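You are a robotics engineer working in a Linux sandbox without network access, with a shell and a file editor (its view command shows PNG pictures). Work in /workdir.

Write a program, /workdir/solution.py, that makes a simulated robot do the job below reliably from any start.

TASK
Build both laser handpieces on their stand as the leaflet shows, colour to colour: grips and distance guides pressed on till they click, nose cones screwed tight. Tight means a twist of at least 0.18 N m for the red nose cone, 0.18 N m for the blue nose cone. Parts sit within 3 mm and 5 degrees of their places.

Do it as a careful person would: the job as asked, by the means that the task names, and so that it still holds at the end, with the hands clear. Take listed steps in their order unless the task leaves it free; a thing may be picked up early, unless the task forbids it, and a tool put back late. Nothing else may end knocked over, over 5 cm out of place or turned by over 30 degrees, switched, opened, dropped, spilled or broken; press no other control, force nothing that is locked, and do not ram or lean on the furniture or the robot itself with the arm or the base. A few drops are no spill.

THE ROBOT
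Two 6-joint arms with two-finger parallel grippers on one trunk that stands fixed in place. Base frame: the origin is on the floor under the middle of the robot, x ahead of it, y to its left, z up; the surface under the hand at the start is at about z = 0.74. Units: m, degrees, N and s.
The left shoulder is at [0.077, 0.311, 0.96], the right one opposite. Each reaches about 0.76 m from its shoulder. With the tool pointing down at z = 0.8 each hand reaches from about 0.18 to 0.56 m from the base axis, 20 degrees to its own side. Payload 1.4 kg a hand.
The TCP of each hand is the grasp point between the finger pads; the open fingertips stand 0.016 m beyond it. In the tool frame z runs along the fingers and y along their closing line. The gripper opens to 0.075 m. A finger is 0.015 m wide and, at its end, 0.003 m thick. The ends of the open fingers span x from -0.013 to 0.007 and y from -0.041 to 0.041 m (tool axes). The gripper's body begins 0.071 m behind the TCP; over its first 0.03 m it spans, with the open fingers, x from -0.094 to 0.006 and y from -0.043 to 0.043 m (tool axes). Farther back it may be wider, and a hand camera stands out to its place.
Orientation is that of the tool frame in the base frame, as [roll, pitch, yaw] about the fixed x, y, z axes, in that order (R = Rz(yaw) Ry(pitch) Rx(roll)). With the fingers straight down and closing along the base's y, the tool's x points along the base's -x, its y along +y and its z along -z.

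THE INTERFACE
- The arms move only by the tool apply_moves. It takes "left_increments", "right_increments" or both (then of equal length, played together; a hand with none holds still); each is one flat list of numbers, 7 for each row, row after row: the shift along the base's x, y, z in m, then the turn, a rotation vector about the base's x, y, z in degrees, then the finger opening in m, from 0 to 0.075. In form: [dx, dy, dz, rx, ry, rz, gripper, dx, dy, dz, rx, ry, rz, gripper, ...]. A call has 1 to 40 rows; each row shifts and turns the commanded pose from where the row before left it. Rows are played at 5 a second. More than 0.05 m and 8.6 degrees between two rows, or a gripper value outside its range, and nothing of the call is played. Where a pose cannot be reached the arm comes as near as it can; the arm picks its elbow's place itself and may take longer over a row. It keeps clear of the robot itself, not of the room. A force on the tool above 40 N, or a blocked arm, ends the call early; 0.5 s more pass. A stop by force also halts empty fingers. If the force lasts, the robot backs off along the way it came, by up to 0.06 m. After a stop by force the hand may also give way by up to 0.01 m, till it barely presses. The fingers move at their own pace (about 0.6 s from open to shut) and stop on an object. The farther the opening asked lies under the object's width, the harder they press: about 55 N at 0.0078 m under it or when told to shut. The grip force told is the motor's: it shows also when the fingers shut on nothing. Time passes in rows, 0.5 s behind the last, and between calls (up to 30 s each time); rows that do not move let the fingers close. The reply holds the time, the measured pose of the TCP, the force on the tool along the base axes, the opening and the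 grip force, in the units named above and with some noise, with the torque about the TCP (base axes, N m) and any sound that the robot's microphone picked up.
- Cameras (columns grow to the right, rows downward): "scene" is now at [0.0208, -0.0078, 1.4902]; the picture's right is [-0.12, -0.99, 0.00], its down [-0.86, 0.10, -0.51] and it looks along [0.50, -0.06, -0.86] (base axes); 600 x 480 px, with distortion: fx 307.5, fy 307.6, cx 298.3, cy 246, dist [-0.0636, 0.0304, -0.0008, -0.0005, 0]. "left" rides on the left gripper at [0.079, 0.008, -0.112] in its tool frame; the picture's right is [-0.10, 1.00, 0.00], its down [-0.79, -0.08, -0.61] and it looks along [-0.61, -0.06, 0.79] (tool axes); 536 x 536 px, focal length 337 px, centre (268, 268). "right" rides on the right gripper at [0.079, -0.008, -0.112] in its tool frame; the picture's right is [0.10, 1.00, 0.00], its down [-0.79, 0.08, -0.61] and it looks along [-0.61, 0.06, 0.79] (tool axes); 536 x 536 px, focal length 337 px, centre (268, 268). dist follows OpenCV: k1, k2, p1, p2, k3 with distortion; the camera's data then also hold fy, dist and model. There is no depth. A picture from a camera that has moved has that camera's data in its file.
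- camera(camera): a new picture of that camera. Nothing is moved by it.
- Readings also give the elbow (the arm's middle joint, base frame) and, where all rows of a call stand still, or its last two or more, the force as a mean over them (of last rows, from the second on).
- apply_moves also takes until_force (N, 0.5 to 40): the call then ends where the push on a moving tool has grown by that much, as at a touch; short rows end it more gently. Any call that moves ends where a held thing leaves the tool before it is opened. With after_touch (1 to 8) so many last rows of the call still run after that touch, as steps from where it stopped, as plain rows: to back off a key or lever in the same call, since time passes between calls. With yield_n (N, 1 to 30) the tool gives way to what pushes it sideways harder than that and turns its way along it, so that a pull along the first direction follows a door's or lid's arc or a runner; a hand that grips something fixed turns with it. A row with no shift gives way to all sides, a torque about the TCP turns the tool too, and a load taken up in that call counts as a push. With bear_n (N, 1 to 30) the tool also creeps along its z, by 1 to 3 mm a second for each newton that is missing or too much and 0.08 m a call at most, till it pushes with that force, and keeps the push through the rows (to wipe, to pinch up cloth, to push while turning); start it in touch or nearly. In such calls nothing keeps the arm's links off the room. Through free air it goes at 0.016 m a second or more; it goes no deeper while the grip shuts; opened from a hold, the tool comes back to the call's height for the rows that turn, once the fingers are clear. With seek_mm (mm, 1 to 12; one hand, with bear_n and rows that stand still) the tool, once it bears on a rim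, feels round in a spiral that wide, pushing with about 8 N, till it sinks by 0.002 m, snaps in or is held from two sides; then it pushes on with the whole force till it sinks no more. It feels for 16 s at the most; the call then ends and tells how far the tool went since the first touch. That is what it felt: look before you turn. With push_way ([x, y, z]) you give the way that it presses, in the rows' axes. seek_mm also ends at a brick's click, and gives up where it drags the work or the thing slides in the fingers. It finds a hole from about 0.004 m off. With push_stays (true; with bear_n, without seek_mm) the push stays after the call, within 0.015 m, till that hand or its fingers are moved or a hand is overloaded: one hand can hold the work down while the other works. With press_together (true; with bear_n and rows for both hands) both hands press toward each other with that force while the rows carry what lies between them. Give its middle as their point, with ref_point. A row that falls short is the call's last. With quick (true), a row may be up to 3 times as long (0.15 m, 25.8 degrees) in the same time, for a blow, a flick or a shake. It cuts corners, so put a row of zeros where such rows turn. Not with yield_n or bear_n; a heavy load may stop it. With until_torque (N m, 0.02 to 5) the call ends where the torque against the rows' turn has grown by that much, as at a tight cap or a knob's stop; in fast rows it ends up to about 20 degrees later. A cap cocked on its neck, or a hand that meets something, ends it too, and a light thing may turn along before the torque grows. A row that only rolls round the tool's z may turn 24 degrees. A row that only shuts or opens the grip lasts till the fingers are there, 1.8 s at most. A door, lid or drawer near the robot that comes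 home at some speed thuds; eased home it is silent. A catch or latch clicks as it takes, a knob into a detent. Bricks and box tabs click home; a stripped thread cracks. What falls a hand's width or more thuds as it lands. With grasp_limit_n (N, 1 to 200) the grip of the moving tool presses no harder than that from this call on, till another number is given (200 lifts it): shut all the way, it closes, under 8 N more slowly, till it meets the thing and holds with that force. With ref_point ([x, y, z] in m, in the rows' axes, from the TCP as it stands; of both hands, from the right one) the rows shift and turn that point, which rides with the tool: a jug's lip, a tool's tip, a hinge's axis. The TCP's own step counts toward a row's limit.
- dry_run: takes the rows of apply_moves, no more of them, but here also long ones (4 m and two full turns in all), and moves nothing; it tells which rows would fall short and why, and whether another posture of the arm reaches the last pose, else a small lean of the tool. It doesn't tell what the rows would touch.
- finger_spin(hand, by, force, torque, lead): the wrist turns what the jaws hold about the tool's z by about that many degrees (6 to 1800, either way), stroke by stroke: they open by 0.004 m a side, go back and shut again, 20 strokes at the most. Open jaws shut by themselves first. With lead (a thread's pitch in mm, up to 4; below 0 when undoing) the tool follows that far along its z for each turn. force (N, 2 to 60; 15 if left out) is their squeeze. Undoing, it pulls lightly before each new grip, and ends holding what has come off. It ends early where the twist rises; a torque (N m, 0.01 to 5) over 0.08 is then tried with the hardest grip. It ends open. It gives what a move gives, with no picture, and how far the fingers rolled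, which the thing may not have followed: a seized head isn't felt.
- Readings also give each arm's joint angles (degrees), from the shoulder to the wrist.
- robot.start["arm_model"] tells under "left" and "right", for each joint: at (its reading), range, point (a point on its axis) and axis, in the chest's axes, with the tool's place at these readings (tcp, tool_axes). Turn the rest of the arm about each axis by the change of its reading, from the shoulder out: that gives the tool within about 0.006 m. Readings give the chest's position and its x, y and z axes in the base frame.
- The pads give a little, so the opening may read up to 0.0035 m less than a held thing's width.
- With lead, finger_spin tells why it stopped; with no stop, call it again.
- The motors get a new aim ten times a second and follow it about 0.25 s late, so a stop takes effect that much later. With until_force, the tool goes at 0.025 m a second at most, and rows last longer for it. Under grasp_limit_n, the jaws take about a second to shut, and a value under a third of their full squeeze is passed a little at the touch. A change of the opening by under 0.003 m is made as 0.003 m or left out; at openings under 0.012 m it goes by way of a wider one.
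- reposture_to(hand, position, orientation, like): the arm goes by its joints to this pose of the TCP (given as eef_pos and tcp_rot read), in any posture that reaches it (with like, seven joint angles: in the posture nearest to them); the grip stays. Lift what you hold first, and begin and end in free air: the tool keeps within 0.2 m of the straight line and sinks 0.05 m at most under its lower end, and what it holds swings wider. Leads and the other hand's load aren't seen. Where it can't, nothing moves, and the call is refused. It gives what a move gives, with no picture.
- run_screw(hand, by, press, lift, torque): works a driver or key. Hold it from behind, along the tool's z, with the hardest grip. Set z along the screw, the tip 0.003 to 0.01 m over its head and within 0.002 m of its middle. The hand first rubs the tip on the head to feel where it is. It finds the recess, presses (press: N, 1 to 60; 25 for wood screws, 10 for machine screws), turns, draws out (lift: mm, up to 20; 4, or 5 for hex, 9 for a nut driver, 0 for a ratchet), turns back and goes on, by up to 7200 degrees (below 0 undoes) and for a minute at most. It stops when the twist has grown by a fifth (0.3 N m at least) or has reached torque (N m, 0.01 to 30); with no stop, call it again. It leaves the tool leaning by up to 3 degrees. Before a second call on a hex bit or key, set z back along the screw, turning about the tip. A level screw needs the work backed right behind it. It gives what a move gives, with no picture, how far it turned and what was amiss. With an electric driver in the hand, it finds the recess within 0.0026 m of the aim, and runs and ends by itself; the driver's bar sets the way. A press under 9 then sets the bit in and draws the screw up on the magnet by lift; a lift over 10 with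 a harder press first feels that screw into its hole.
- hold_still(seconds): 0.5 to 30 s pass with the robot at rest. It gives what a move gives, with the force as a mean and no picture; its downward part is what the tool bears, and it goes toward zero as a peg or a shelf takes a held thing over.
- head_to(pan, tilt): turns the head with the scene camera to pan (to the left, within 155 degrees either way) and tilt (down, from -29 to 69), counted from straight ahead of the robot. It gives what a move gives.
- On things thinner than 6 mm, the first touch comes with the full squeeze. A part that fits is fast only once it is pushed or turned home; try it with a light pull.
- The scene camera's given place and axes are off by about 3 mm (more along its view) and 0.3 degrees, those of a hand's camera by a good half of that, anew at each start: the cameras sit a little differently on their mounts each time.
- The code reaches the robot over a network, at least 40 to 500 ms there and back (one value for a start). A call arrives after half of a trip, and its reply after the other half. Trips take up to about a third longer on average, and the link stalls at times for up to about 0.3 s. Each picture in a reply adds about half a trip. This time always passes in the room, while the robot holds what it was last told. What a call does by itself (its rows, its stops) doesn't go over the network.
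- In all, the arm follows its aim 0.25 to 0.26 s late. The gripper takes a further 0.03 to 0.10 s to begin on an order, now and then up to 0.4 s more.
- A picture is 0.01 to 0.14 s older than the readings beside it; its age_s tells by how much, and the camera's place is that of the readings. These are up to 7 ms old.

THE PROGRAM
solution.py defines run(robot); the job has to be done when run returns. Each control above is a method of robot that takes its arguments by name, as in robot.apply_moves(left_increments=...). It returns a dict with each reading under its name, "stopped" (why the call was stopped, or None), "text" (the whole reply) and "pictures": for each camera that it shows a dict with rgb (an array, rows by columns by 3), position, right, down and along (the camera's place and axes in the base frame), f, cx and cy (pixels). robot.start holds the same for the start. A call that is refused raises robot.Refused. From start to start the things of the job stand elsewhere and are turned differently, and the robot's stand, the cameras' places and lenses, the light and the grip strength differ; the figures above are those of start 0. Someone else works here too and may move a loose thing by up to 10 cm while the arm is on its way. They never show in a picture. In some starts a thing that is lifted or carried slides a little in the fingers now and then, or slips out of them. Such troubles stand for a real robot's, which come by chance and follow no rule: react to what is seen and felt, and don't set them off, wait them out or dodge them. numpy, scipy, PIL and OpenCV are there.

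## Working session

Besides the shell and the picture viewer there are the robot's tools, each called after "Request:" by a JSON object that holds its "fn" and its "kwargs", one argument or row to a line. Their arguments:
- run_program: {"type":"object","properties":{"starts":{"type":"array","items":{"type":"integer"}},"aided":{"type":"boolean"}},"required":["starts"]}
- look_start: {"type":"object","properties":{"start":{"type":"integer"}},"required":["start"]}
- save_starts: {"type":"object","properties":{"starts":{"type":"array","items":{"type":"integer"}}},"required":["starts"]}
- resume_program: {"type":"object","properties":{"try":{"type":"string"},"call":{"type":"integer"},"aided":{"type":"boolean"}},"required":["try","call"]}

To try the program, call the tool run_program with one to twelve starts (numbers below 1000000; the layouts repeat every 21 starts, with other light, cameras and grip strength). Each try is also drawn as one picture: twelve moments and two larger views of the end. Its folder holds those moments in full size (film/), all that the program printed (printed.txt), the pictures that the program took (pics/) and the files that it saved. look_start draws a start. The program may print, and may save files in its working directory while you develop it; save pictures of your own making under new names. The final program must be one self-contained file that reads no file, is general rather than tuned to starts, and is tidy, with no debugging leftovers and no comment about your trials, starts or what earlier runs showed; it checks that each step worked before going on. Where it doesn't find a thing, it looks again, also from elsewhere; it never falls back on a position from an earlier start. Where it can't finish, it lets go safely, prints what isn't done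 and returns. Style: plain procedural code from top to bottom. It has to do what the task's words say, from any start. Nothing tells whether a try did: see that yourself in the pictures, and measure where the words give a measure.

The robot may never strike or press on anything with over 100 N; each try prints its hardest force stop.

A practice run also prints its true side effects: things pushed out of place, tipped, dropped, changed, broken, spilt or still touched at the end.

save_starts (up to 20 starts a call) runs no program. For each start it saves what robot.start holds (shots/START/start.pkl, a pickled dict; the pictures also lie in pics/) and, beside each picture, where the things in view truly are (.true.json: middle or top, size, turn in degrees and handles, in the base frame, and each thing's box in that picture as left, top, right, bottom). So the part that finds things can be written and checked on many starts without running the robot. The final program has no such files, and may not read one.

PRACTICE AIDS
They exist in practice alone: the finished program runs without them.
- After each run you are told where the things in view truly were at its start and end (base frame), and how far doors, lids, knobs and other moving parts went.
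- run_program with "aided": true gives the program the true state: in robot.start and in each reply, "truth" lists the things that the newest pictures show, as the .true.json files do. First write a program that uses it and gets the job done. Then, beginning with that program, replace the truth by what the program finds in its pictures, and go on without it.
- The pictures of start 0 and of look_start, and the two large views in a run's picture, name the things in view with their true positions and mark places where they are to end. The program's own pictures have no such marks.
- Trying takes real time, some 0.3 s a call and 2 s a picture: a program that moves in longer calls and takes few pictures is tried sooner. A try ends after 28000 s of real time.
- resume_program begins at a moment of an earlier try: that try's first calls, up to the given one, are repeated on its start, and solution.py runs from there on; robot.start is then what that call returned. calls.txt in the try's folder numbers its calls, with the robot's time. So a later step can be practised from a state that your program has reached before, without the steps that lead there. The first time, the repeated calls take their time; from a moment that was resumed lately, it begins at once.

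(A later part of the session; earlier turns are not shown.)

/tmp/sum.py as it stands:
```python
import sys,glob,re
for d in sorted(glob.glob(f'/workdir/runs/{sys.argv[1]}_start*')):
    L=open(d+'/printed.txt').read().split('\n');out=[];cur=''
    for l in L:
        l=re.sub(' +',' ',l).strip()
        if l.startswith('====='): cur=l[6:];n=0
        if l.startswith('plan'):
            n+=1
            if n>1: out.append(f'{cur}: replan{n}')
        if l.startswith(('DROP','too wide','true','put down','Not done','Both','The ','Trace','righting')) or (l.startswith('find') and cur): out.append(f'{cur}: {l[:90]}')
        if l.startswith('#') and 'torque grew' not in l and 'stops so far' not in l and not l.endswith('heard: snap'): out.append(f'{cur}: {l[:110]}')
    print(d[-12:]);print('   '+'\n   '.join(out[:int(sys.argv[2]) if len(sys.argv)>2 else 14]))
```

```bash
cd /workdir && python3 /tmp/sum.py 036 400 | grep -v "Not done\|: find \|stops so far" | uniq -c | cut -c1-140 > /tmp/s.txt; wc -l /tmp/s.txt; sed -n '1,/036_start136/p' /tmp/s.txt
```

```text
278 /tmp/s.txt
      1 036_start129
      1    grip blue: DROP [488.61 120.51 904.68]
      1    grip blue: true True [([0.571, 0.121, 0.758], -71.0, 90)]
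      1    grip blue: righting 4.29
      1    grip blue: put down [332.76 -14.24 766.23] [ 0.65 -0.76 -0.01]
      1    grip blue: true True [([0.34, -0.01, 0.758], -139.0, 90)]
      1    grip blue: righting 0.03
      1    grip blue: put down [286.06 24.48 796.16] [0.03 0.08 1. ]
      1    grip blue: true True [([0.289, 0.023, 0.788], 0.0, 0)]
      1    grip blue: replan2
      1    focus red: DROP [402.34 -53.94 861.94]
      1    focus red: replan2
      2    focus red: true False [([0.312, -0.197, 0.751], 69.0, 90)]
      1    focus red: true True [([0.312, -0.197, 0.751], 69.0, 90)]
      1    focus red: righting 1.67
      1    focus red: put down [286.14 22.91 758.56] [0.03 0.04 1. ]
      1    focus red: true True [([0.295, 0.029, 0.753], 20.0, 0)]
      1    focus red: replan3
      1    focus blue: DROP [415.72 -59.1 902.65]
      1    focus blue: #334 heard: thud
      1    focus blue: true False [([0.298, -0.111, 0.751], -51.0, 90)]
      1    focus blue: true True [([0.298, -0.111, 0.751], -51.0, 90)]
      1    focus blue: righting 0.00
      1    focus blue: put down [284.19 -19.99 760.45] [ 0.01 -0.01 1. ]
      1    focus blue: true True [([0.294, -0.024, 0.753], 128.0, 0)]
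      1    focus blue: replan2
      1    cone blue: DROP [477.6 285.47 944.26]
      1    cone blue: #429 heard: thud
      1    cone blue: true False [([0.47, 0.286, 0.77], -87.0, 0)]
      1    cone blue: true True [([0.47, 0.286, 0.77], -87.0, 0)]
      1    cone blue: replan2
      1    tip gold: DROP [357.44 13.05 943.75]
      1    tip gold: #630 heard: thud
      1    tip gold: replan2
      1    tip gold: put down [302.69 21.3 762.55] [ 0.01 -0.01 1. ]
      1    tip gold: #652 stopped in row 11 (left hand): the held thing left the tool; the commanded pose is now the measured one
      1    tip gold: true True [([0.525, -0.215, 0.752], -90.0, 0), ([0.364, 0.018, 0.927], -53.0, 1)]
      1    tip gold: righting 0.00
      1    tip gold: put down [316.9 4.38 757.13] [ 0.02 -0.02 1. ]
      1    tip gold: true True [([0.525, -0.215, 0.752], -90.0, 0), ([0.364, 0.018, 0.927], -53.0, 1)]
      1    tip gold: replan3
      1    tip gold: put down [303.12 20.48 761.57] [ 0.01 -0.01 1. ]
      1    tip gold: true True []
      3    tip gold: true False []
      1    tip gold: true True []
      4    tip gold: true False [([0.525, -0.215, 0.752], -90.0, 0), ([0.365, 0.108, 0.906], -95.0, 19)]
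      1    tip gold: true True [([0.525, -0.215, 0.752], -90.0, 0), ([0.365, 0.108, 0.906], -95.0, 19)]
      1    tip gold: replan4
      1    tip gold: DROP [411.41 -76.23 909.43]
      1    tip gold: true True [([0.485, -0.016, 0.749], -49.0, 90), ([0.348, 0.098, 0.906], -133.0, 0)]
      1    tip gold: righting 1.70
      1    tip gold: righting 2.35
      1    tip gold: too wide 15.10
      1    tip gold: righting 5.59
      1    tip gold: true True [([0.482, -0.018, 0.749], -52.0, 90), ([0.347, 0.098, 0.906], -133.0, 0)]
      1    tip gold: righting 4.67
      1    tip gold: true True [([0.487, -0.011, 0.749], -36.0, 90), ([0.347, 0.098, 0.906], -133.0, 0)]
      1    tip gold: righting 6.91
      1    tip gold: true True [([0.487, -0.011, 0.749], -36.0, 90), ([0.347, 0.098, 0.906], -133.0, 0)]
      1    tip gold: righting 6.74
      1    tip gold: too wide 15.40
      1    tip gold: righting 8.74
      1    tip gold: replan2
      1    tip gold: true False [([0.5, 0.001, 0.749], -52.0, 90), ([0.347, 0.098, 0.906], -133.0, 0)]
      1    tip gold: true True [([0.5, 0.001, 0.749], -52.0, 90), ([0.347, 0.098, 0.906], -133.0, 0)]
      1    tip gold: righting 4.72
      1    tip gold: true False [([0.5, 0.001, 0.749], -52.0, 90), ([0.347, 0.099, 0.906], -133.0, 0)]
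      1    tip gold: true True [([0.5, 0.001, 0.749], -52.0, 90), ([0.347, 0.099, 0.906], -133.0, 0)]
      1    tip gold: righting 11.26
      1    tip gold: righting 6.92
      1    tip gold: righting 11.29
      1    tip gold: true True [([0.5, 0.001, 0.749], -52.0, 90), ([0.347, 0.099, 0.906], -133.0, 0)]
      1    tip gold: righting 5.73
      1    tip gold: true True [([0.5, 0.001, 0.749], -52.0, 90), ([0.347, 0.099, 0.906], -133.0, 0)]
      1    tip gold: righting 11.93
      1    tip gold: true True [([0.503, -0.003, 0.749], -53.0, 90), ([0.347, 0.099, 0.906], -133.0, 0)]
      1    tip gold: righting 10.34
      1 036_start130
      1    grip red: DROP [547.78 194.29 830.03]
      1    grip red: put down [304.39 18.95 828.67] [ 0. -0. 1.]
      1    grip red: true True [([0.301, 0.027, 0.788], -132.0, 0)]
      1    grip red: replan2
      1    focus red: true True [([0.479, -0.243, 0.757], -90.0, 0)]
      1    focus red: replan2
      1    cone red: DROP [515.38 140.66 947.2 ]
      1    cone red: #232 heard: thud
      1    cone red: true True [([0.486, 0.042, 0.779], 143.0, 90)]
      1    cone red: righting 4.55
      1    cone red: put down [313.04 9.64 776.59] [ 0.66 -0.75 -0.01]
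      1    cone red: true True [([0.319, 0.006, 0.759], 43.0, 106)]
      1    cone red: righting 2.12
      1    cone red: put down [287.46 24.2 768.56] [0.23 0.31 0.92]
      1    cone red: true True [([0.279, 0.02, 0.766], 122.0, 0)]
      1    cone red: replan2
      1    cone blue: DROP [469.01 200.31 803.25]
      1    cone blue: put down [304.57 18.1 796.87] [-0. -0.01 1. ]
      1    cone blue: true True [([0.3, 0.024, 0.766], -129.0, 0)]
      1    cone blue: replan2
      1    guide blue: DROP [ 518.26 -151.08 842.95]
      1    guide blue: #652 heard: thud
      5    guide blue: true False [([-0.029, -0.57, 0.016], 75.0, 90)]
      1    guide blue: The blue distance guide can't be found.
      1 036_start134
      1    focus blue: DROP [ 514.39 -112.98 893.32]
      1    focus blue: #120 heard: thud
      1    focus blue: true True [([0.465, -0.102, 0.751], 107.0, 90)]
      1    focus blue: righting 0.04
      1    focus blue: put down [318.58 2.89 764.25] [ 0.03 -0.03 1. ]
      1    focus blue: true True [([0.312, 0.004, 0.753], 164.0, 0)]
      1    focus blue: replan2
      1    cone blue: DROP [482.5 197.29 807.66]
      1    cone blue: #264 stopped in row 5 (left hand): the held thing left the tool; the commanded pose is now the measured one
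      1    cone blue: true True [([0.477, 0.201, 0.77], -108.0, 0)]
      1    cone blue: replan2
      1    cone red: DROP [461.95 199.34 846.37]
      1    cone red: true True [([0.568, 0.281, 0.764], -87.0, 90)]
      1    cone red: righting 0.14
      1    cone red: put down [277.98 48.25 810.03] [-0.28 0.34 0.9 ]
      1    cone red: true True [([0.363, -0.048, 0.759], -144.0, 106)]
      1    cone red: righting 0.41
      1    cone red: put down [318.85 -2.66 765.47] [0.2 0.23 0.95]
      1    cone red: true True [([0.31, -0.007, 0.766], 179.0, 0)]
      1    cone red: replan2
      1    tip gold: DROP [ 512.84 -254.04 796.72]
      1    tip gold: true True [([0.496, -0.301, 0.752], 39.0, 180), ([0.575, -0.031, 0.906], -58.0, 0)]
      1    tip gold: replan2
      1    guide red: DROP [ 533.35 -208.7 857.78]
      1    guide red: true True [([0.491, -0.245, 0.76], -44.0, 90)]
      1    guide red: righting 0.17
      1    guide red: put down [287.16 -38.75 758.11] [0.01 0.01 1. ]
      1    guide red: true True [([0.283, -0.035, 0.767], -73.0, 0)]
      1    guide red: replan2
      1    guide red: Both handpieces are built.
      1 036_start135
      1    grip red: DROP [413.66 -14.77 870.12]
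      1    grip red: true True [([0.378, 0.039, 0.758], -141.0, 90)]
      1    grip red: righting 0.04
      1    grip red: put down [320.35 -1.19 796.96] [0.06 0.06 1. ]
      1    grip red: true True [([0.328, -0.003, 0.788], 152.0, 0)]
      1    grip red: replan2
      1    grip blue: DROP [493.75 239.59 828.79]
      1    grip blue: put down [300.43 23.08 803.13] [-0. -0.01 1. ]
      1    grip blue: true True [([0.315, 0.017, 0.788], -135.0, 0)]
      1    grip blue: replan2
      1    focus red: DROP [ 418.17 -216.91 817.91]
      1    focus red: true True [([0.469, -0.296, 0.755], 121.0, 90)]
      1    focus red: righting 10.78
      1    focus red: put down [293.05 -32.9 758.3 ] [0.01 0.01 1. ]
      1    focus red: true True [([0.3, -0.036, 0.753], 161.0, 0)]
      1    focus red: replan2
      1    cone red: true True [([0.41, 0.018, 0.758], -135.0, 105)]
      1    cone red: replan2
      1    cone blue: righting 0.43
      1    cone blue: true True [([0.415, 0.023, 0.759], -135.0, 106)]
      1    cone blue: righting 0.54
      1    cone blue: put down [284.24 42.52 771.04] [-0.23 0.25 0.94]
      2    cone blue: true False [([0.294, 0.039, 0.766], -135.0, 0)]
      2    cone blue: true True [([0.294, 0.039, 0.766], -135.0, 0)]
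      1    cone blue: replan2
      2    cone blue: true False [([0.294, 0.039, 0.766], -135.0, 0)]
      1    cone blue: true True [([0.294, 0.039, 0.766], -135.0, 0)]
      1    cone blue: replan3
      2    cone blue: true False [([0.294, 0.039, 0.766], -135.0, 0)]
      1    cone blue: true True [([0.294, 0.039, 0.766], -135.0, 0)]
      1    cone blue: replan4
      1    cone blue: true False [([0.294, 0.039, 0.766], -135.0, 0)]
      1    cone blue: true True [([0.294, 0.039, 0.766], -135.0, 0)]
      1    cone blue: replan5
      1    cone blue: true True [([0.294, 0.039, 0.766], -135.0, 0)]
      1    cone blue: replan6
      2    cone blue: true False [([0.294, 0.039, 0.766], -135.0, 0)]
      1    cone blue: true True [([0.294, 0.039, 0.766], -135.0, 0)]
      1    cone blue: replan7
      1    cone blue: true False [([0.294, 0.039, 0.766], -135.0, 0)]
      1    cone blue: true True [([0.294, 0.039, 0.766], -135.0, 0)]
      1    cone blue: replan8
      1    cone blue: true True [([0.294, 0.039, 0.766], -135.0, 0)]
      1    cone blue: replan9
      4    cone blue: true False [([0.294, 0.039, 0.766], -135.0, 0)]
      1    cone blue: true True [([0.294, 0.039, 0.766], -135.0, 0)]
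      1    cone blue: replan10
      4    cone blue: true False [([0.294, 0.039, 0.766], -135.0, 0)]
      1    cone blue: true True [([0.294, 0.039, 0.766], -135.0, 0)]
      1    cone blue: replan11
      1    cone blue: true True [([0.294, 0.039, 0.766], -135.0, 0)]
      1    cone blue: replan12
      3    cone blue: true False [([0.294, 0.039, 0.766], -135.0, 0)]
      1    cone blue: true True [([0.294, 0.039, 0.766], -135.0, 0)]
      1    cone blue: replan13
      1    cone blue: true False [([0.294, 0.039, 0.766], -135.0, 0)]
      1    cone blue: true True [([0.294, 0.039, 0.766], -135.0, 0)]
      1    cone blue: replan14
      1 036_start136
```

```bash
cd /workdir && sed -n '/036_start136/,$p' /tmp/s.txt | cut -c1-125 | awk '{$1="";print}' | head -120; grep -h "^find cone" runs/036_start135/printed.txt
```

```text
 036_start136
 grip red: DROP [519.47 128.23 868.48]
 grip red: true True [([0.431, 0.165, 0.758], -103.0, 90)]
 grip red: righting 0.15
 grip red: put down [286.79 37.02 803.35] [-0.14 0.13 0.98]
 grip red: true True [([0.283, 0.039, 0.788], -172.0, 0)]
 grip red: replan2
 focus red: DROP [ 464.11 -170.27 816.25]
 focus red: true True [([0.468, -0.167, 0.757], -85.0, 0)]
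 focus red: replan2
 focus blue: DROP [ 480.08 -291.32 798.62]
 focus blue: true True [([0.482, -0.291, 0.757], -90.0, 0)]
 focus blue: replan2
 tip gold: DROP [ 506.13 -242.12 809.03]
 tip gold: true True [([0.508, -0.243, 0.752], -84.0, 0)]
 tip gold: replan2
 tip gold: DROP [ 472.78 -150.82 865.03]
 tip gold: true True [([0.477, -0.218, 0.752], -97.0, 0), ([0.507, 0.06, 0.906], -91.0, 0)]
 tip gold: replan2
 tip gold: put down [302.79 -20.63 759.61] [-0. -0.01 1. ]
 tip gold: true True [([0.307, -0.019, 0.748], -52.0, 0), ([0.507, 0.06, 0.906], -91.0, 0)]
 tip gold: replan3
 guide red: DROP [485.29 -53.35 994.6 ]
 guide red: #712 heard: thud
 guide red: replan2
 guide red: true True [([0.617, -0.104, 0.756], -56.0, 90)]
 guide red: righting 0.27
 guide red: put down [285.84 -39.66 761.94] [-0.1 -0.12 0.99]
 guide red: true True [([0.286, -0.037, 0.767], 22.0, 0)]
 guide red: replan3
 guide blue: DROP [ 521.46 -196.86 941.1 ]
 guide blue: #830 heard: thud
 guide blue: true False [([0.368, -0.187, 0.756], -7.0, 90)]
 guide blue: true True [([0.368, -0.187, 0.756], -7.0, 90)]
 guide blue: righting 0.42
 guide blue: put down [319.47 -1.5 761.37] [0.17 0.2 0.96]
 guide blue: true True [([0.325, -0.001, 0.767], -119.0, 0)]
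 guide blue: replan2
 guide blue: true True [([0.325, -0.001, 0.767], -119.0, 0)]
 guide blue: replan3
 guide blue: put down [303.34 -20.25 766.33] [0.01 0. 1. ]
 guide blue: true True [([0.302, -0.023, 0.767], -119.0, 0)]
 guide blue: replan4
 guide blue: put down [302.13 -21.86 765.82] [0.01 0. 1. ]
 guide blue: true True [([0.301, -0.024, 0.767], -119.0, 0)]
 guide blue: replan5
 guide blue: put down [302.69 -21.16 766.82] [-0. -0.01 1. ]
 guide blue: true True [([0.299, -0.023, 0.767], -118.0, 0)]
 guide blue: replan6
 guide blue: put down [302.72 -21.09 766.33] [-0. -0.01 1. ]
 guide blue: true True [([0.301, -0.023, 0.767], -118.0, 0)]
 guide blue: replan7
 guide blue: put down [301.43 -22.53 766.83] [-0.01 -0.01 1. ]
 guide blue: true True [([0.299, -0.027, 0.767], -118.0, 0)]
 guide blue: replan8
 guide blue: put down [302.18 -21.82 767.23] [ 0. -0.01 1. ]
 guide blue: true True [([0.297, -0.022, 0.767], -119.0, 0)]
 guide blue: replan9
 guide blue: put down [300.91 -23.25 765. ] [ 0.01 -0. 1. ]
 guide blue: true True [([0.289, -0.033, 0.767], -121.0, 0)]
 guide blue: replan10
 guide blue: put down [320.09 -0.91 761. ] [0.02 0.01 1. ]
 guide blue: true True [([0.32, 0.01, 0.767], -123.0, 0)]
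 guide blue: replan11
 guide blue: Both handpieces are built.
 036_start137
 grip blue: DROP [559.03 429.51 833.25]
 grip blue: put down [284.28 41.8 803.49] [-0. -0. 1.]
 grip blue: true True [([0.273, 0.048, 0.788], -151.0, 0)]
 grip blue: replan2
 focus red: DROP [490.8 -29.69 849.82]
 focus red: true True [([0.487, -0.035, 0.833], -75.0, 0)]
 focus red: righting 5.58
 focus red: put down [311.01 -66.04 762.75] [-0.71 -0.66 -0.22]
 focus red: true True [([0.302, -0.079, 0.751], 133.0, 90)]
 focus red: righting 0.04
 focus red: put down [319.04 2.13 759.07] [ 0.05 -0.06 1. ]
 focus red: true True [([0.317, -0.003, 0.753], -150.0, 0)]
 focus red: replan2
 focus blue: DROP [420.64 -58.17 860.42]
 focus blue: replan2
 focus blue: true True [([0.328, -0.081, 0.753], -64.0, 0)]
 focus blue: replan3
 cone blue: DROP [403.34 221.05 885.96]
 cone blue: true False [([0.388, 0.109, 0.019], -26.0, 106)]
 cone blue: The blue nose cone can't be found.
find cone red [424.37 255.58 747.4 ] [0. 0. 1.] 0.70 667.74
find cone blue [424.68 165.69 747.04] [0. 0. 1.] 0.73 690.71
find cone blue [417.24   0.69 767.64] [-0.65  0.71 -0.26] 0.81 370.90
find cone blue [424.04   7.33 768.25] [-0.72  0.64 -0.27] 0.78 356.39
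find cone blue [283.57  39.67 742.45] [0. 0. 1.] 0.53 243.80
find cone blue [283.62  39.86 742.45] [0. 0. 1.] 0.52 236.72
find cone blue [283.76  39.65 741.92] [0. 0. 1.] 0.51 234.86
find cone blue [283.56  39.84 742.2 ] [0. 0. 1.] 0.54 247.02
find cone blue [283.63  39.69 742.38] [0. 0. 1.] 0.54 248.90
find cone blue [283.85  39.7  742.13] [0. 0. 1.] 0.54 246.61
find cone blue [283.71  39.69 742.36] [0. 0. 1.] 0.55 250.65
find cone blue [283.62  39.81 742.47] [0. 0. 1.] 0.55 252.36
find cone blue [283.67  39.52 742.21] [0. 0. 1.] 0.54 246.08
find cone blue [283.72  39.65 742.19] [0. 0. 1.] 0.53 244.46
find cone blue [283.61  39.93 742.67] [0. 0. 1.] 0.55 253.33
find cone blue [283.95  39.57 741.93] [0. 0. 1.] 0.54 247.20
find cone blue [283.81  39.33 741.47] [0. 0. 1.] 0.52 236.40
find cone blue [283.65  39.58 742.01] [0. 0. 1.] 0.54 248.33
```

```bash
cd /workdir && awk '/^===== tip/{c++} c==1' runs/036_start129/printed.txt | grep -v "^route\|there" | cut -c1-170 | head -90
```

```text
===== tip gold
plan 4.92 right 4.16 48.48 40
loose [ 0.77  0.47 -0.29] 0.96 0.77
loose [ 0.78 -0.31 -0.6 ] 0.95 0.74
grasp [-1.04 -0.25  0.04]
held [ 0.67  0.1  -0.59] 1.44 0.95 5
DROP [357.44  13.05 943.75]
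   #630 heard: thud
lost it
stack cone [ 0.41 -0.13 -0.12] 0.81 123.29
gap [-0.22  0.1  -4.76] 0.41 ([0.364, 0.018], -53.0, 1, [0.919, 0.935])
plan 1.00 left -25.31 -25.31 15
loose [ 1.01 -1.    0.04] 0.46 0.24
loose [-0.9   0.34 -0.04] 0.45 0.13
grasp [-0.4  -0.27 -0.54]
held [-0.58 -0.25  2.23] 0.87 0.47 39
held [-0.57 -0.07  0.54] 0.77 0.47 39
put down [302.69  21.3  762.55] [ 0.01 -0.01  1.  ]
   #652 stopped in row 11 (left hand): the held thing left the tool; the commanded pose is now the measured one
find tip gold [335.61  21.29 748.85] [-0.69 -0.72  0.09] 0.61 156.40
   true True [([0.525, -0.215, 0.752], -90.0, 0), ([0.364, 0.018, 0.927], -53.0, 1)]
righting 0.00
loose [-0.28  1.31 -0.04] 0.69 0.51
loose [ 0.2  -0.11 -0.03] 0.74 0.51
grasp [0.47 0.64 0.45]
held [-0.33  0.03  0.5 ] 0.14 0.75 5
held [-0.41  0.03 -0.11] 0.17 0.60 39
put down [316.9    4.38 757.13] [ 0.02 -0.02  1.  ]
  press4 e [  20.67 -164.8  -122.  ] t [1.9 0.1] F [ 0.  -0.4  3.8] w 15.9
  press2 e [  21.12 -164.85 -121.72] t [1.6 0.1] F [ 0.8 -0.2  2.8] w 15.9
find tip gold [319.78   0.13 741.47] [0. 0. 1.] 0.70 187.22
   true True [([0.525, -0.215, 0.752], -90.0, 0), ([0.364, 0.018, 0.927], -53.0, 1)]
plan 1.00 left -49.10 -25.31 15
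loose [ 2.62  2.11 -0.18] 0.83 0.68
loose [-1.62 -1.08  0.46] 0.85 0.67
grasp [-0.55  0.41  0.69]
held [ 0.67 -0.15  2.71] -0.70 0.82 5
held [-1.01  0.02  1.67] -0.69 0.67 5
stack cone [-4.03 -3.99  0.01] 0.02 2.07
held [-0.51  0.03  0.65] -0.99 0.72 5
put down [303.12  20.48 761.57] [ 0.01 -0.01  1.  ]
   #714 stops so far: 1, the hardest at 47 N | stopped in row 14 (left hand): the force on the tool passed its limit at 47 N (the readings are from after the stop); the c
   #715 stops so far: 1, the hardest at 47 N
   #716 stops so far: 1, the hardest at 47 N
   #717 stops so far: 1, the hardest at 47 N
   #719 stops so far: 1, the hardest at 47 N
   #721 stops so far: 1, the hardest at 47 N
   #723 stops so far: 1, the hardest at 47 N
find ring red [342.93  96.93 759.97] [0. 0. 1.] 0.55 235.42
   true True []
   #725 stops so far: 1, the hardest at 47 N
   #727 stops so far: 1, the hardest at 47 N
   #729 stops so far: 1, the hardest at 47 N
   #731 stops so far: 1, the hardest at 47 N
   true False []
   #733 stops so far: 1, the hardest at 47 N
   #735 stops so far: 1, the hardest at 47 N
   #737 stops so far: 1, the hardest at 47 N
   #738 stops so far: 1, the hardest at 47 N
   #740 stops so far: 1, the hardest at 47 N
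   #741 stops so far: 1, the hardest at 47 N
   #743 stops so far: 1, the hardest at 47 N
   #745 stops so far: 1, the hardest at 47 N
   true False []
   #747 stops so far: 1, the hardest at 47 N
   #748 stops so far: 1, the hardest at 47 N
   #750 stops so far: 1, the hardest at 47 N
   #751 stops so far: 1, the hardest at 47 N
   #753 stops so far: 1, the hardest at 47 N
   #755 stops so far: 1, the hardest at 47 N
   true False []
   #757 stops so far: 1, the hardest at 47 N
   #759 stops so far: 1, the hardest at 47 N
   #760 stops so far: 1, the hardest at 47 N
   #762 stops so far: 1, the hardest at 47 N
   #763 stops so far: 1, the hardest at 47 N
   #765 stops so far: 1, the hardest at 47 N
   #766 stops so far: 1, the hardest at 47 N
   #768 stops so far: 1, the hardest at 47 N
   #769 stops so far: 1, the hardest at 47 N
   #771 stops so far: 1, the hardest at 47 N
   #773 stops so far: 1, the hardest at 47 N
   #774 stops so far: 1, the hardest at 47 N
   #776 stops so far: 1, the hardest at 47 N
   #777 stops so far: 1, the hardest at 47 N
   #779 stops so far: 1, the hardest at 47 N
   #781 stops so far: 1, the hardest at 47 N
find ring blue [430.47  21.36 759.27] [0. 0. 1.] 0.51 193.96
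   true True []
   #783 stops so far: 1, the hardest at 47 N
```

```bash
cd /workdir && awk '/^===== cone blue/{c++} c==1' runs/036_start135/printed.txt | grep -v "^route" | cut -c1-170 | sed -n 1,50p; echo; awk '/^===== tip/{c++} c==2' runs/036_start136/printed.txt | grep -v "^route\|there\|  down\|stops so far: [0-9], the hardest at 4. N$" | cut -c1-150 | head -150
```

```text
===== cone blue
righting 0.43
   there cone blue 0.72
loose [ 0.25 -1.71 -0.26] 0.40 0.72
loose [ 0.69  0.06 -0.51] 0.34 0.62
find cone blue [424.04   7.33 768.25] [-0.72  0.64 -0.27] 0.78 356.39
   true True [([0.415, 0.023, 0.759], -135.0, 106)]
righting 0.54
   there cone blue 0.77
loose [ 0.71 -0.16 -0.61] 0.77 0.58
loose [-0.24 -0.15  0.28] 0.82 0.24
grasp [ 0.64  0.12 -0.48]
held [-0.77 -0.17 -0.59] 1.48 0.70 5
held [ 0.02 -0.    0.02] 0.08 0.66 5
put down [284.24  42.52 771.04] [-0.23  0.25  0.94]
  press4 e [-208.23  -50.87 -113.9 ] t [-19.8  -0.4] F [4.8 0.1 4. ] w 37.4
  press2 e [-211.03  -50.87 -113.71] t [-19.4  -0.4] F [1.6 0.2 2. ] w 37.4
   true False [([0.294, 0.039, 0.766], -135.0, 0)]
   true False [([0.294, 0.039, 0.766], -135.0, 0)]
find cone blue [283.57  39.67 742.45] [0. 0. 1.] 0.53 243.80
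   true True [([0.294, 0.039, 0.766], -135.0, 0)]
plan 2.64 right 56.65 35.07 30
   there cone blue 0.15
loose [-0.3  -0.76  0.03] 0.48 0.15
loose [ 0.64 -0.3  -0.53] 0.32 0.46
find cone blue [283.62  39.86 742.45] [0. 0. 1.] 0.52 236.72
   true True [([0.294, 0.039, 0.766], -135.0, 0)]
plan 2.64 right 56.66 35.07 30
   there cone blue 0.15
loose [-1.01 -1.24  0.1 ] 0.50 0.15
loose [ 1.63 -0.23 -0.52] 0.34 0.46
   true False [([0.294, 0.039, 0.766], -135.0, 0)]
   true False [([0.294, 0.039, 0.766], -135.0, 0)]
find cone blue [283.76  39.65 741.92] [0. 0. 1.] 0.51 234.86
   true True [([0.294, 0.039, 0.766], -135.0, 0)]
plan 2.64 right 56.63 35.07 30
   there cone blue 0.16
loose [-0.59 -0.36  0.14] 0.48 0.16
loose [ 1.11 -0.25 -0.41] 0.35 0.46
   true False [([0.294, 0.039, 0.766], -135.0, 0)]
   true False [([0.294, 0.039, 0.766], -135.0, 0)]
find cone blue [283.56  39.84 742.2 ] [0. 0. 1.] 0.54 247.02
   true True [([0.294, 0.039, 0.766], -135.0, 0)]
plan 2.64 right 56.67 35.07 30
   there cone blue 0.13
loose [-0.54 -1.06  0.1 ] 0.49 0.14
loose [ 0.97  0.11 -0.52] 0.34 0.46
   true False [([0.294, 0.039, 0.766], -135.0, 0)]
find cone blue [283.63  39.69 742.38] [0. 0. 1.] 0.54 248.90
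   true True [([0.294, 0.039, 0.766], -135.0, 0)]

===== tip gold
plan 2.39 right 9.77 30.27 35
loose [ 0.76 -0.01 -0.18] 1.00 0.74
loose [ 0.06 -0.37 -0.16] 0.75 0.71
grasp [0.8  0.38 0.43]
held [-0.3   0.21  1.47] -1.50 0.90 5
DROP [ 472.78 -150.82  865.03]
lost it
stack cone [ 0.09 -0.42  0.39] 0.89 85.72
gap [0. 0. 0.] 0.00 ([0.507, 0.06], -91.0, 0, [0.898, 0.914])
find tip gold [ 477.41 -218.46  741.96] [0. 0. 1.] 0.84 224.26
   true True [([0.477, -0.218, 0.752], -97.0, 0), ([0.507, 0.06, 0.906], -91.0, 0)]
plan 1.67 right 11.04 30.23 25
loose [ 1.04 -0.54 -0.11] 0.97 0.74
loose [-0.11 -0.18  0.62] 0.80 0.68
grasp [-1.   -0.51 -1.51]
held [-0.92  0.15  1.41] -0.49 0.97 5
held [-0.78 -0.01  0.83] -0.76 0.75 5
stack cone [ 0.16 -0.25 -0.24] 0.75 114.32
  feel0.0 e [0.79 0.07 0.62] t [-1.   0.4] F [2.5 0.3 5.7] w 16.1
  feel0.0 e [0.41 0.36 0.23] t [-1.   0.5] F [-4.  -0.5  4.8] w 16.1
  feel1.0 e [0.61 0.21 0.26] t [-1.1  0.5] F [-0.6 -0.4  6.5] w 16.1
  feel1.5 e [0.33 0.42 0.17] t [-1.1  0.6] F [-1.6  0.   4.6] w 16.1
  feel2.0 e [ 0.38 -0.6  -0.32] t [-1.   0.8] F [-1.1  1.2  7.3] w 16.1
  feel2.0 e [ 0.49 -0.75 -0.21] t [-0.8  0.9] F [-3.4 -1.1  6. ] w 16.1
  press0 e [-76.95 -85.65   1.64] t [-0.7  1.3] F [ 0.5 -0.2  0.4] w 16.1
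held [-0.42 -0.1   0.57] -1.13 0.75 5
held [-0.68 -0.02  0.77] -1.01 0.80 5
put down [302.79 -20.63 759.61] [-0.   -0.01  1.  ]
  press4 e [-195.61   99.81 -160.02] t [-0.   0.6] F [-1.3  0.9  4.2] w 16.1
  press2 e [-195.25   99.   -159.95] t [-0.1  0.9] F [-1.9 -0.2  2.6] w 16.1
find tip gold [307.01 -19.32 739.18] [0. 0. 1.] 0.67 179.19
   true True [([0.307, -0.019, 0.748], -52.0, 0), ([0.507, 0.06, 0.906], -91.0, 0)]
plan 1.67 right 48.64 30.19 25
loose [ 0.77 -0.38  0.28] 0.83 0.60
loose [-0.17  0.35  0.29] 0.77 0.55
grasp [0.31 0.29 0.63]
held [-0.16  0.18  0.5 ] -0.50 0.97 5
held [-0.82 -0.06  0.94] -0.77 0.75 5
stack cone [ 0.14 -0.27 -0.38] 0.74 112.64
  feel0.0 e [ 0.5  -0.31  1.59] t [-1.2 -0.7] F [ 4.3 -0.9  4.5] w 16.1
  feel0.0 e [ 0.29 -0.42  1.05] t [-1.3 -0.7] F [0.5 0.6 5.4] w 16.1
  feel1.0 e [ 0.   -0.44  0.94] t [-1.3 -0.8] F [0.1 0.1 3.2] w 16.1
  feel1.5 e [-2.22  0.05 -0.19] t [-0.8 -1. ] F [ 0.2 -0.1  2.7] w 16.1
  feel2.0 e [-2.26 -0.83 -4.89] t [-0.3 -1.1] F [1.3 0.4 4.7] w 16.1
  press5 e [-1.19 -1.12 -4.85] t [ 0.5 -0.4] F [-4.1  1.5  3.6] w 16.1
  press1 e [-1.23 -0.95 -3.78] t [ 0.5 -0.3] F [-4.4  0.4 -0.2] w 16.1
stack cone [ 0.29 -0.29 -0.39] 0.78 106.63
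gap [ 0.32 -0.38  0.07] 0.72 ([0.507, 0.06], -91.0, 0, [0.898, 0.914])
stack cone [ 1.07  0.81 -0.03] 0.75 104.13
gap [-0.03  0.09  0.33] 0.97 ([0.507, 0.06], -91.0, 0, [0.898, 0.914])
checkpoint before_guidered 698
===== guide red
plan 2.67 right -0.28 38.64 40
loose [-1.13  0.23  0.95] 0.97 0.77
loose [-0.33 -0.3   0.09] 0.85 0.77
grasp [-0.18  0.15 -0.54]
held [0.96 0.15 1.48] -0.40 0.97 5
DROP [485.29 -53.35 994.6 ]
   #712 heard: thud
lost it
stack cone [-0.1   0.62 -0.64] 0.85 120.48
gap [ 0.5  -0.41 -4.53] 0.44 ([0.617, -0.104], -56.0, 90, [0.733, 0.778])
plan 1.98 left -28.07 -28.07 25
loose [-11.77   5.77   0.14] 0.38 0.24
find guide red [640.84 -89.44 753.12] [-0.83 -0.56  0.04] 0.77 211.32
   true True [([0.617, -0.104, 0.756], -56.0, 90)]
righting 0.27
loose [-0.31  1.24  0.37] 0.57 0.71
loose [-2.98 -3.33  0.72] 0.61 0.55
grasp [-0.31  0.18 -0.22]
held [-0.96 -0.22 -0.3 ] 2.72 0.53 39
held [ 0.75 -0.07 -0.14] -1.01 0.61 39
put down [285.84 -39.66 761.94] [-0.1  -0.12  0.99]
  press4 e [-120.75  157.03 -156.27] t [-8.2 -2.5] F [-6.5  1.   2.7] w 31.1
  press2 e [-120.81  156.85 -156.12] t [-7.6 -3.6] F [-5.   0.5  1.7] w 31.1
find guide red [287.27 -37.13 738.68] [0. 0. 1.] 0.86 305.07
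   true True [([0.286, -0.037, 0.767], 22.0, 0)]
plan 1.92 left -56.02 -28.07 25
loose [ 0.51 -0.85  0.6 ] 0.84 0.77
loose [-0.25  0.27  0.6 ] 0.83 0.77
grasp [ 0.6  -0.44 -0.34]
held [ 0.53 -0.22  2.03] -0.95 0.95 5
held [-0.17 -0.    0.19] -0.33 0.82 5
stack cone [ 0.   -0.44  0.72] 0.86 119.33
  feel0.0 e [ 0.15  0.03 -1.17] t [0.4 0.8] F [3.1 0.8 3.5] w 30.8
  feel0.0 e [-1.25  0.13 -8.82] t [0.9 0.8] F [-7.2  0.3 -1.9] w 30.8
  press5 e [ -0.5    0.24 -10.37] t [0.1 0.6] F [ 3.5 -0.5  6.1] w 30.8
  press8 e [ -0.48  -0.08 -11.19] t [0.2 0.8] F [1.  0.4 9.1] w 30.8
  press11 e [ -0.54  -0.2  -11.89] t [-0.  1.] F [ 1.2  0.7 13.1] w 30.8
  press14 e [ -0.92   0.06 -12.58] t [0.1 1. ] F [ 0.5  0.5 14.5] w 30.8
   #799 heard: snap
  press17 e [ -1.39   0.7  -14.23] t [0.  0.8] F [-1.2  0.1 18.1] w 30.8
  press8 e [ -0.7    0.53 -12.66] t [-0.2  0.8] F [-1.9 -0.3  8.6] w 30.8
  press1 e [ -0.44   0.48 -10.83] t [-0.5  0.9] F [-1.5 -0.4  1.9] w 30.8
checkpoint before_guideblue 803
===== guide blue
plan 1.67 right 12.56 30.13 25
loose [-0.   -0.69  0.64] 0.95 0.77
loose [-0.91 -0.38 -0.14] 0.93 0.77
grasp [-0.76 -0.27 -0.75]
held [0.71 0.02 1.26] -1.11 0.89 5
DROP [ 521.46 -196.86  941.1 ]
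   #830 heard: thud
lost it
stack cone [-0.78  0.69 -0.12] 0.88 79.56
gap [-0.15 -0.01 -3.58] 0.17 ([0.368, -0.187], -7.0, 90, [0.737, 0.775])
   true False [([0.368, -0.187, 0.756], -7.0, 90)]
find guide blue [ 365.35 -214.06  754.42] [ 0.13  0.99 -0.02] 0.63 233.20
   true True [([0.368, -0.187, 0.756], -7.0, 90)]
righting 0.42
loose [-1.04 -0.75  0.19] 0.72 0.60
loose [ 0.41 -0.06  0.25] 0.62 0.58
grasp [-0.13  0.37  0.37]
held [0.05 0.06 0.47] -2.97 0.62 39
held [-0.3   0.   -0.06] -0.39 0.60 39
put down [319.47  -1.5  761.37] [0.17 0.2  0.96]
  press4 e [-163.95   99.15 -157.41] t [14.7  2.8] F [-4.8  1.8  8.9] w 31.1
  press2 e [-161.97   97.87 -156.94] t [14.2  3.7] F [-2.8  1.3  5.6] w 31.1
find guide blue [325.67  -3.79 740.59] [0.01 0.11 0.99] 0.55 194.03
   true True [([0.325, -0.001, 0.767], -119.0, 0)]
plan 1.67 right 48.10 30.24 25
loose [ 0.32 -0.78 -0.13] 0.38 0.55
find guide blue [326.95  -0.81 738.52] [-0.02 -0.03  1.  ] 0.61 215.91
   true True [([0.325, -0.001, 0.767], -119.0, 0)]
plan 1.67 right 48.25 30.24 25
loose [ 1.05 -0.95  0.44] 0.53 0.59
loose [-1.52  0.    0.43] 0.56 0.57
grasp [-0.41 -0.08  0.43]
held [-0.19  0.12  0.65] 1.05 0.62 39
held [-0.02  0.14 -0.05] 0.12 0.66 5
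stack cone [-0.47 -1.05  0.48] 0.74 102.85
  feel0.0 e [ 0.28 -0.14 -1.16] t [-0.1 -0.5] F [ 0.9 -0.3  2.7] w 31.1
  feel0.0 e [-1.25 -0.08 -3.03] t [ 0.1 -0.5] F [-0.   0.4  1.3] w 31.1
  feel1.0 e [-1.01  0.06 -8.06] t [ 0.4 -0.7] F [-0.1 -0.   0.3] w 31.1
  press5 e [-1.09  0.19 -9.08] t [ 0.6 -0.3] F [-3.4  0.8  3.5] w 31.1
  press8 e [-1.38  0.36 -9.8 ] t [ 1.2 -0.1] F [-2.2  0.2  8.3] w 31.1
  press11 e [ -1.64   0.39 -10.48] t [1.7 0.1] F [-4.7 -0.1 10.7] w 31.1
  press14 e [ -1.89   0.15 -11.06] t [2.5 0.3] F [-3.3  1.2 15. ] w 31.1
  press17 e [ -2.41   0.2  -11.95] t [3.2 0.4] F [-5.7  0.5 16.6] w 31.1
  press20 e [ -2.58   0.18 -12.42] t [3.6 0.6] F [-5.1  0.4 19.3] w 31.1
  press23 e [ -2.92  -0.25 -13.1 ] t [4.3 0.8] F [-5.9  0.3 23.5] w 31.1
  press26 e [ -5.22  -0.05 -18.92] t [5.7 0.9] F [-4.1  1.1 24.7] w 31.1
  press29 e [ -5.63  -0.28 -20.58] t [6.2 1.1] F [-6.1  0.6 28.1] w 31.1
  press20 e [ -3.12  -0.09 -12.75] t [5.8 1.2] F [-5.3  0.1 22.1] w 31.1
  press30 e [ -6.05  -0.55 -20.32] t [7.4 1.5] F [-4.8 -0.1 26.5] w 31.1
  press20 e [ -3.31  -0.33 -12.96] t [7.  1.5] F [-5.8  0.5 21.9] w 31.1
  press32 e [ -6.46  -0.52 -20.43] t [8.6 1.7] F [-1.8  0.8 30. ] w 30.8
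  press23 e [ -5.15  -0.49 -14.74] t [8.5 1.9] F [-4.4  1.  25.3] w 30.8
  press14 e [ -3.79  -0.15 -11.35] t [8.5 1.9] F [-3.2  2.3 14.7] w 30.8
```

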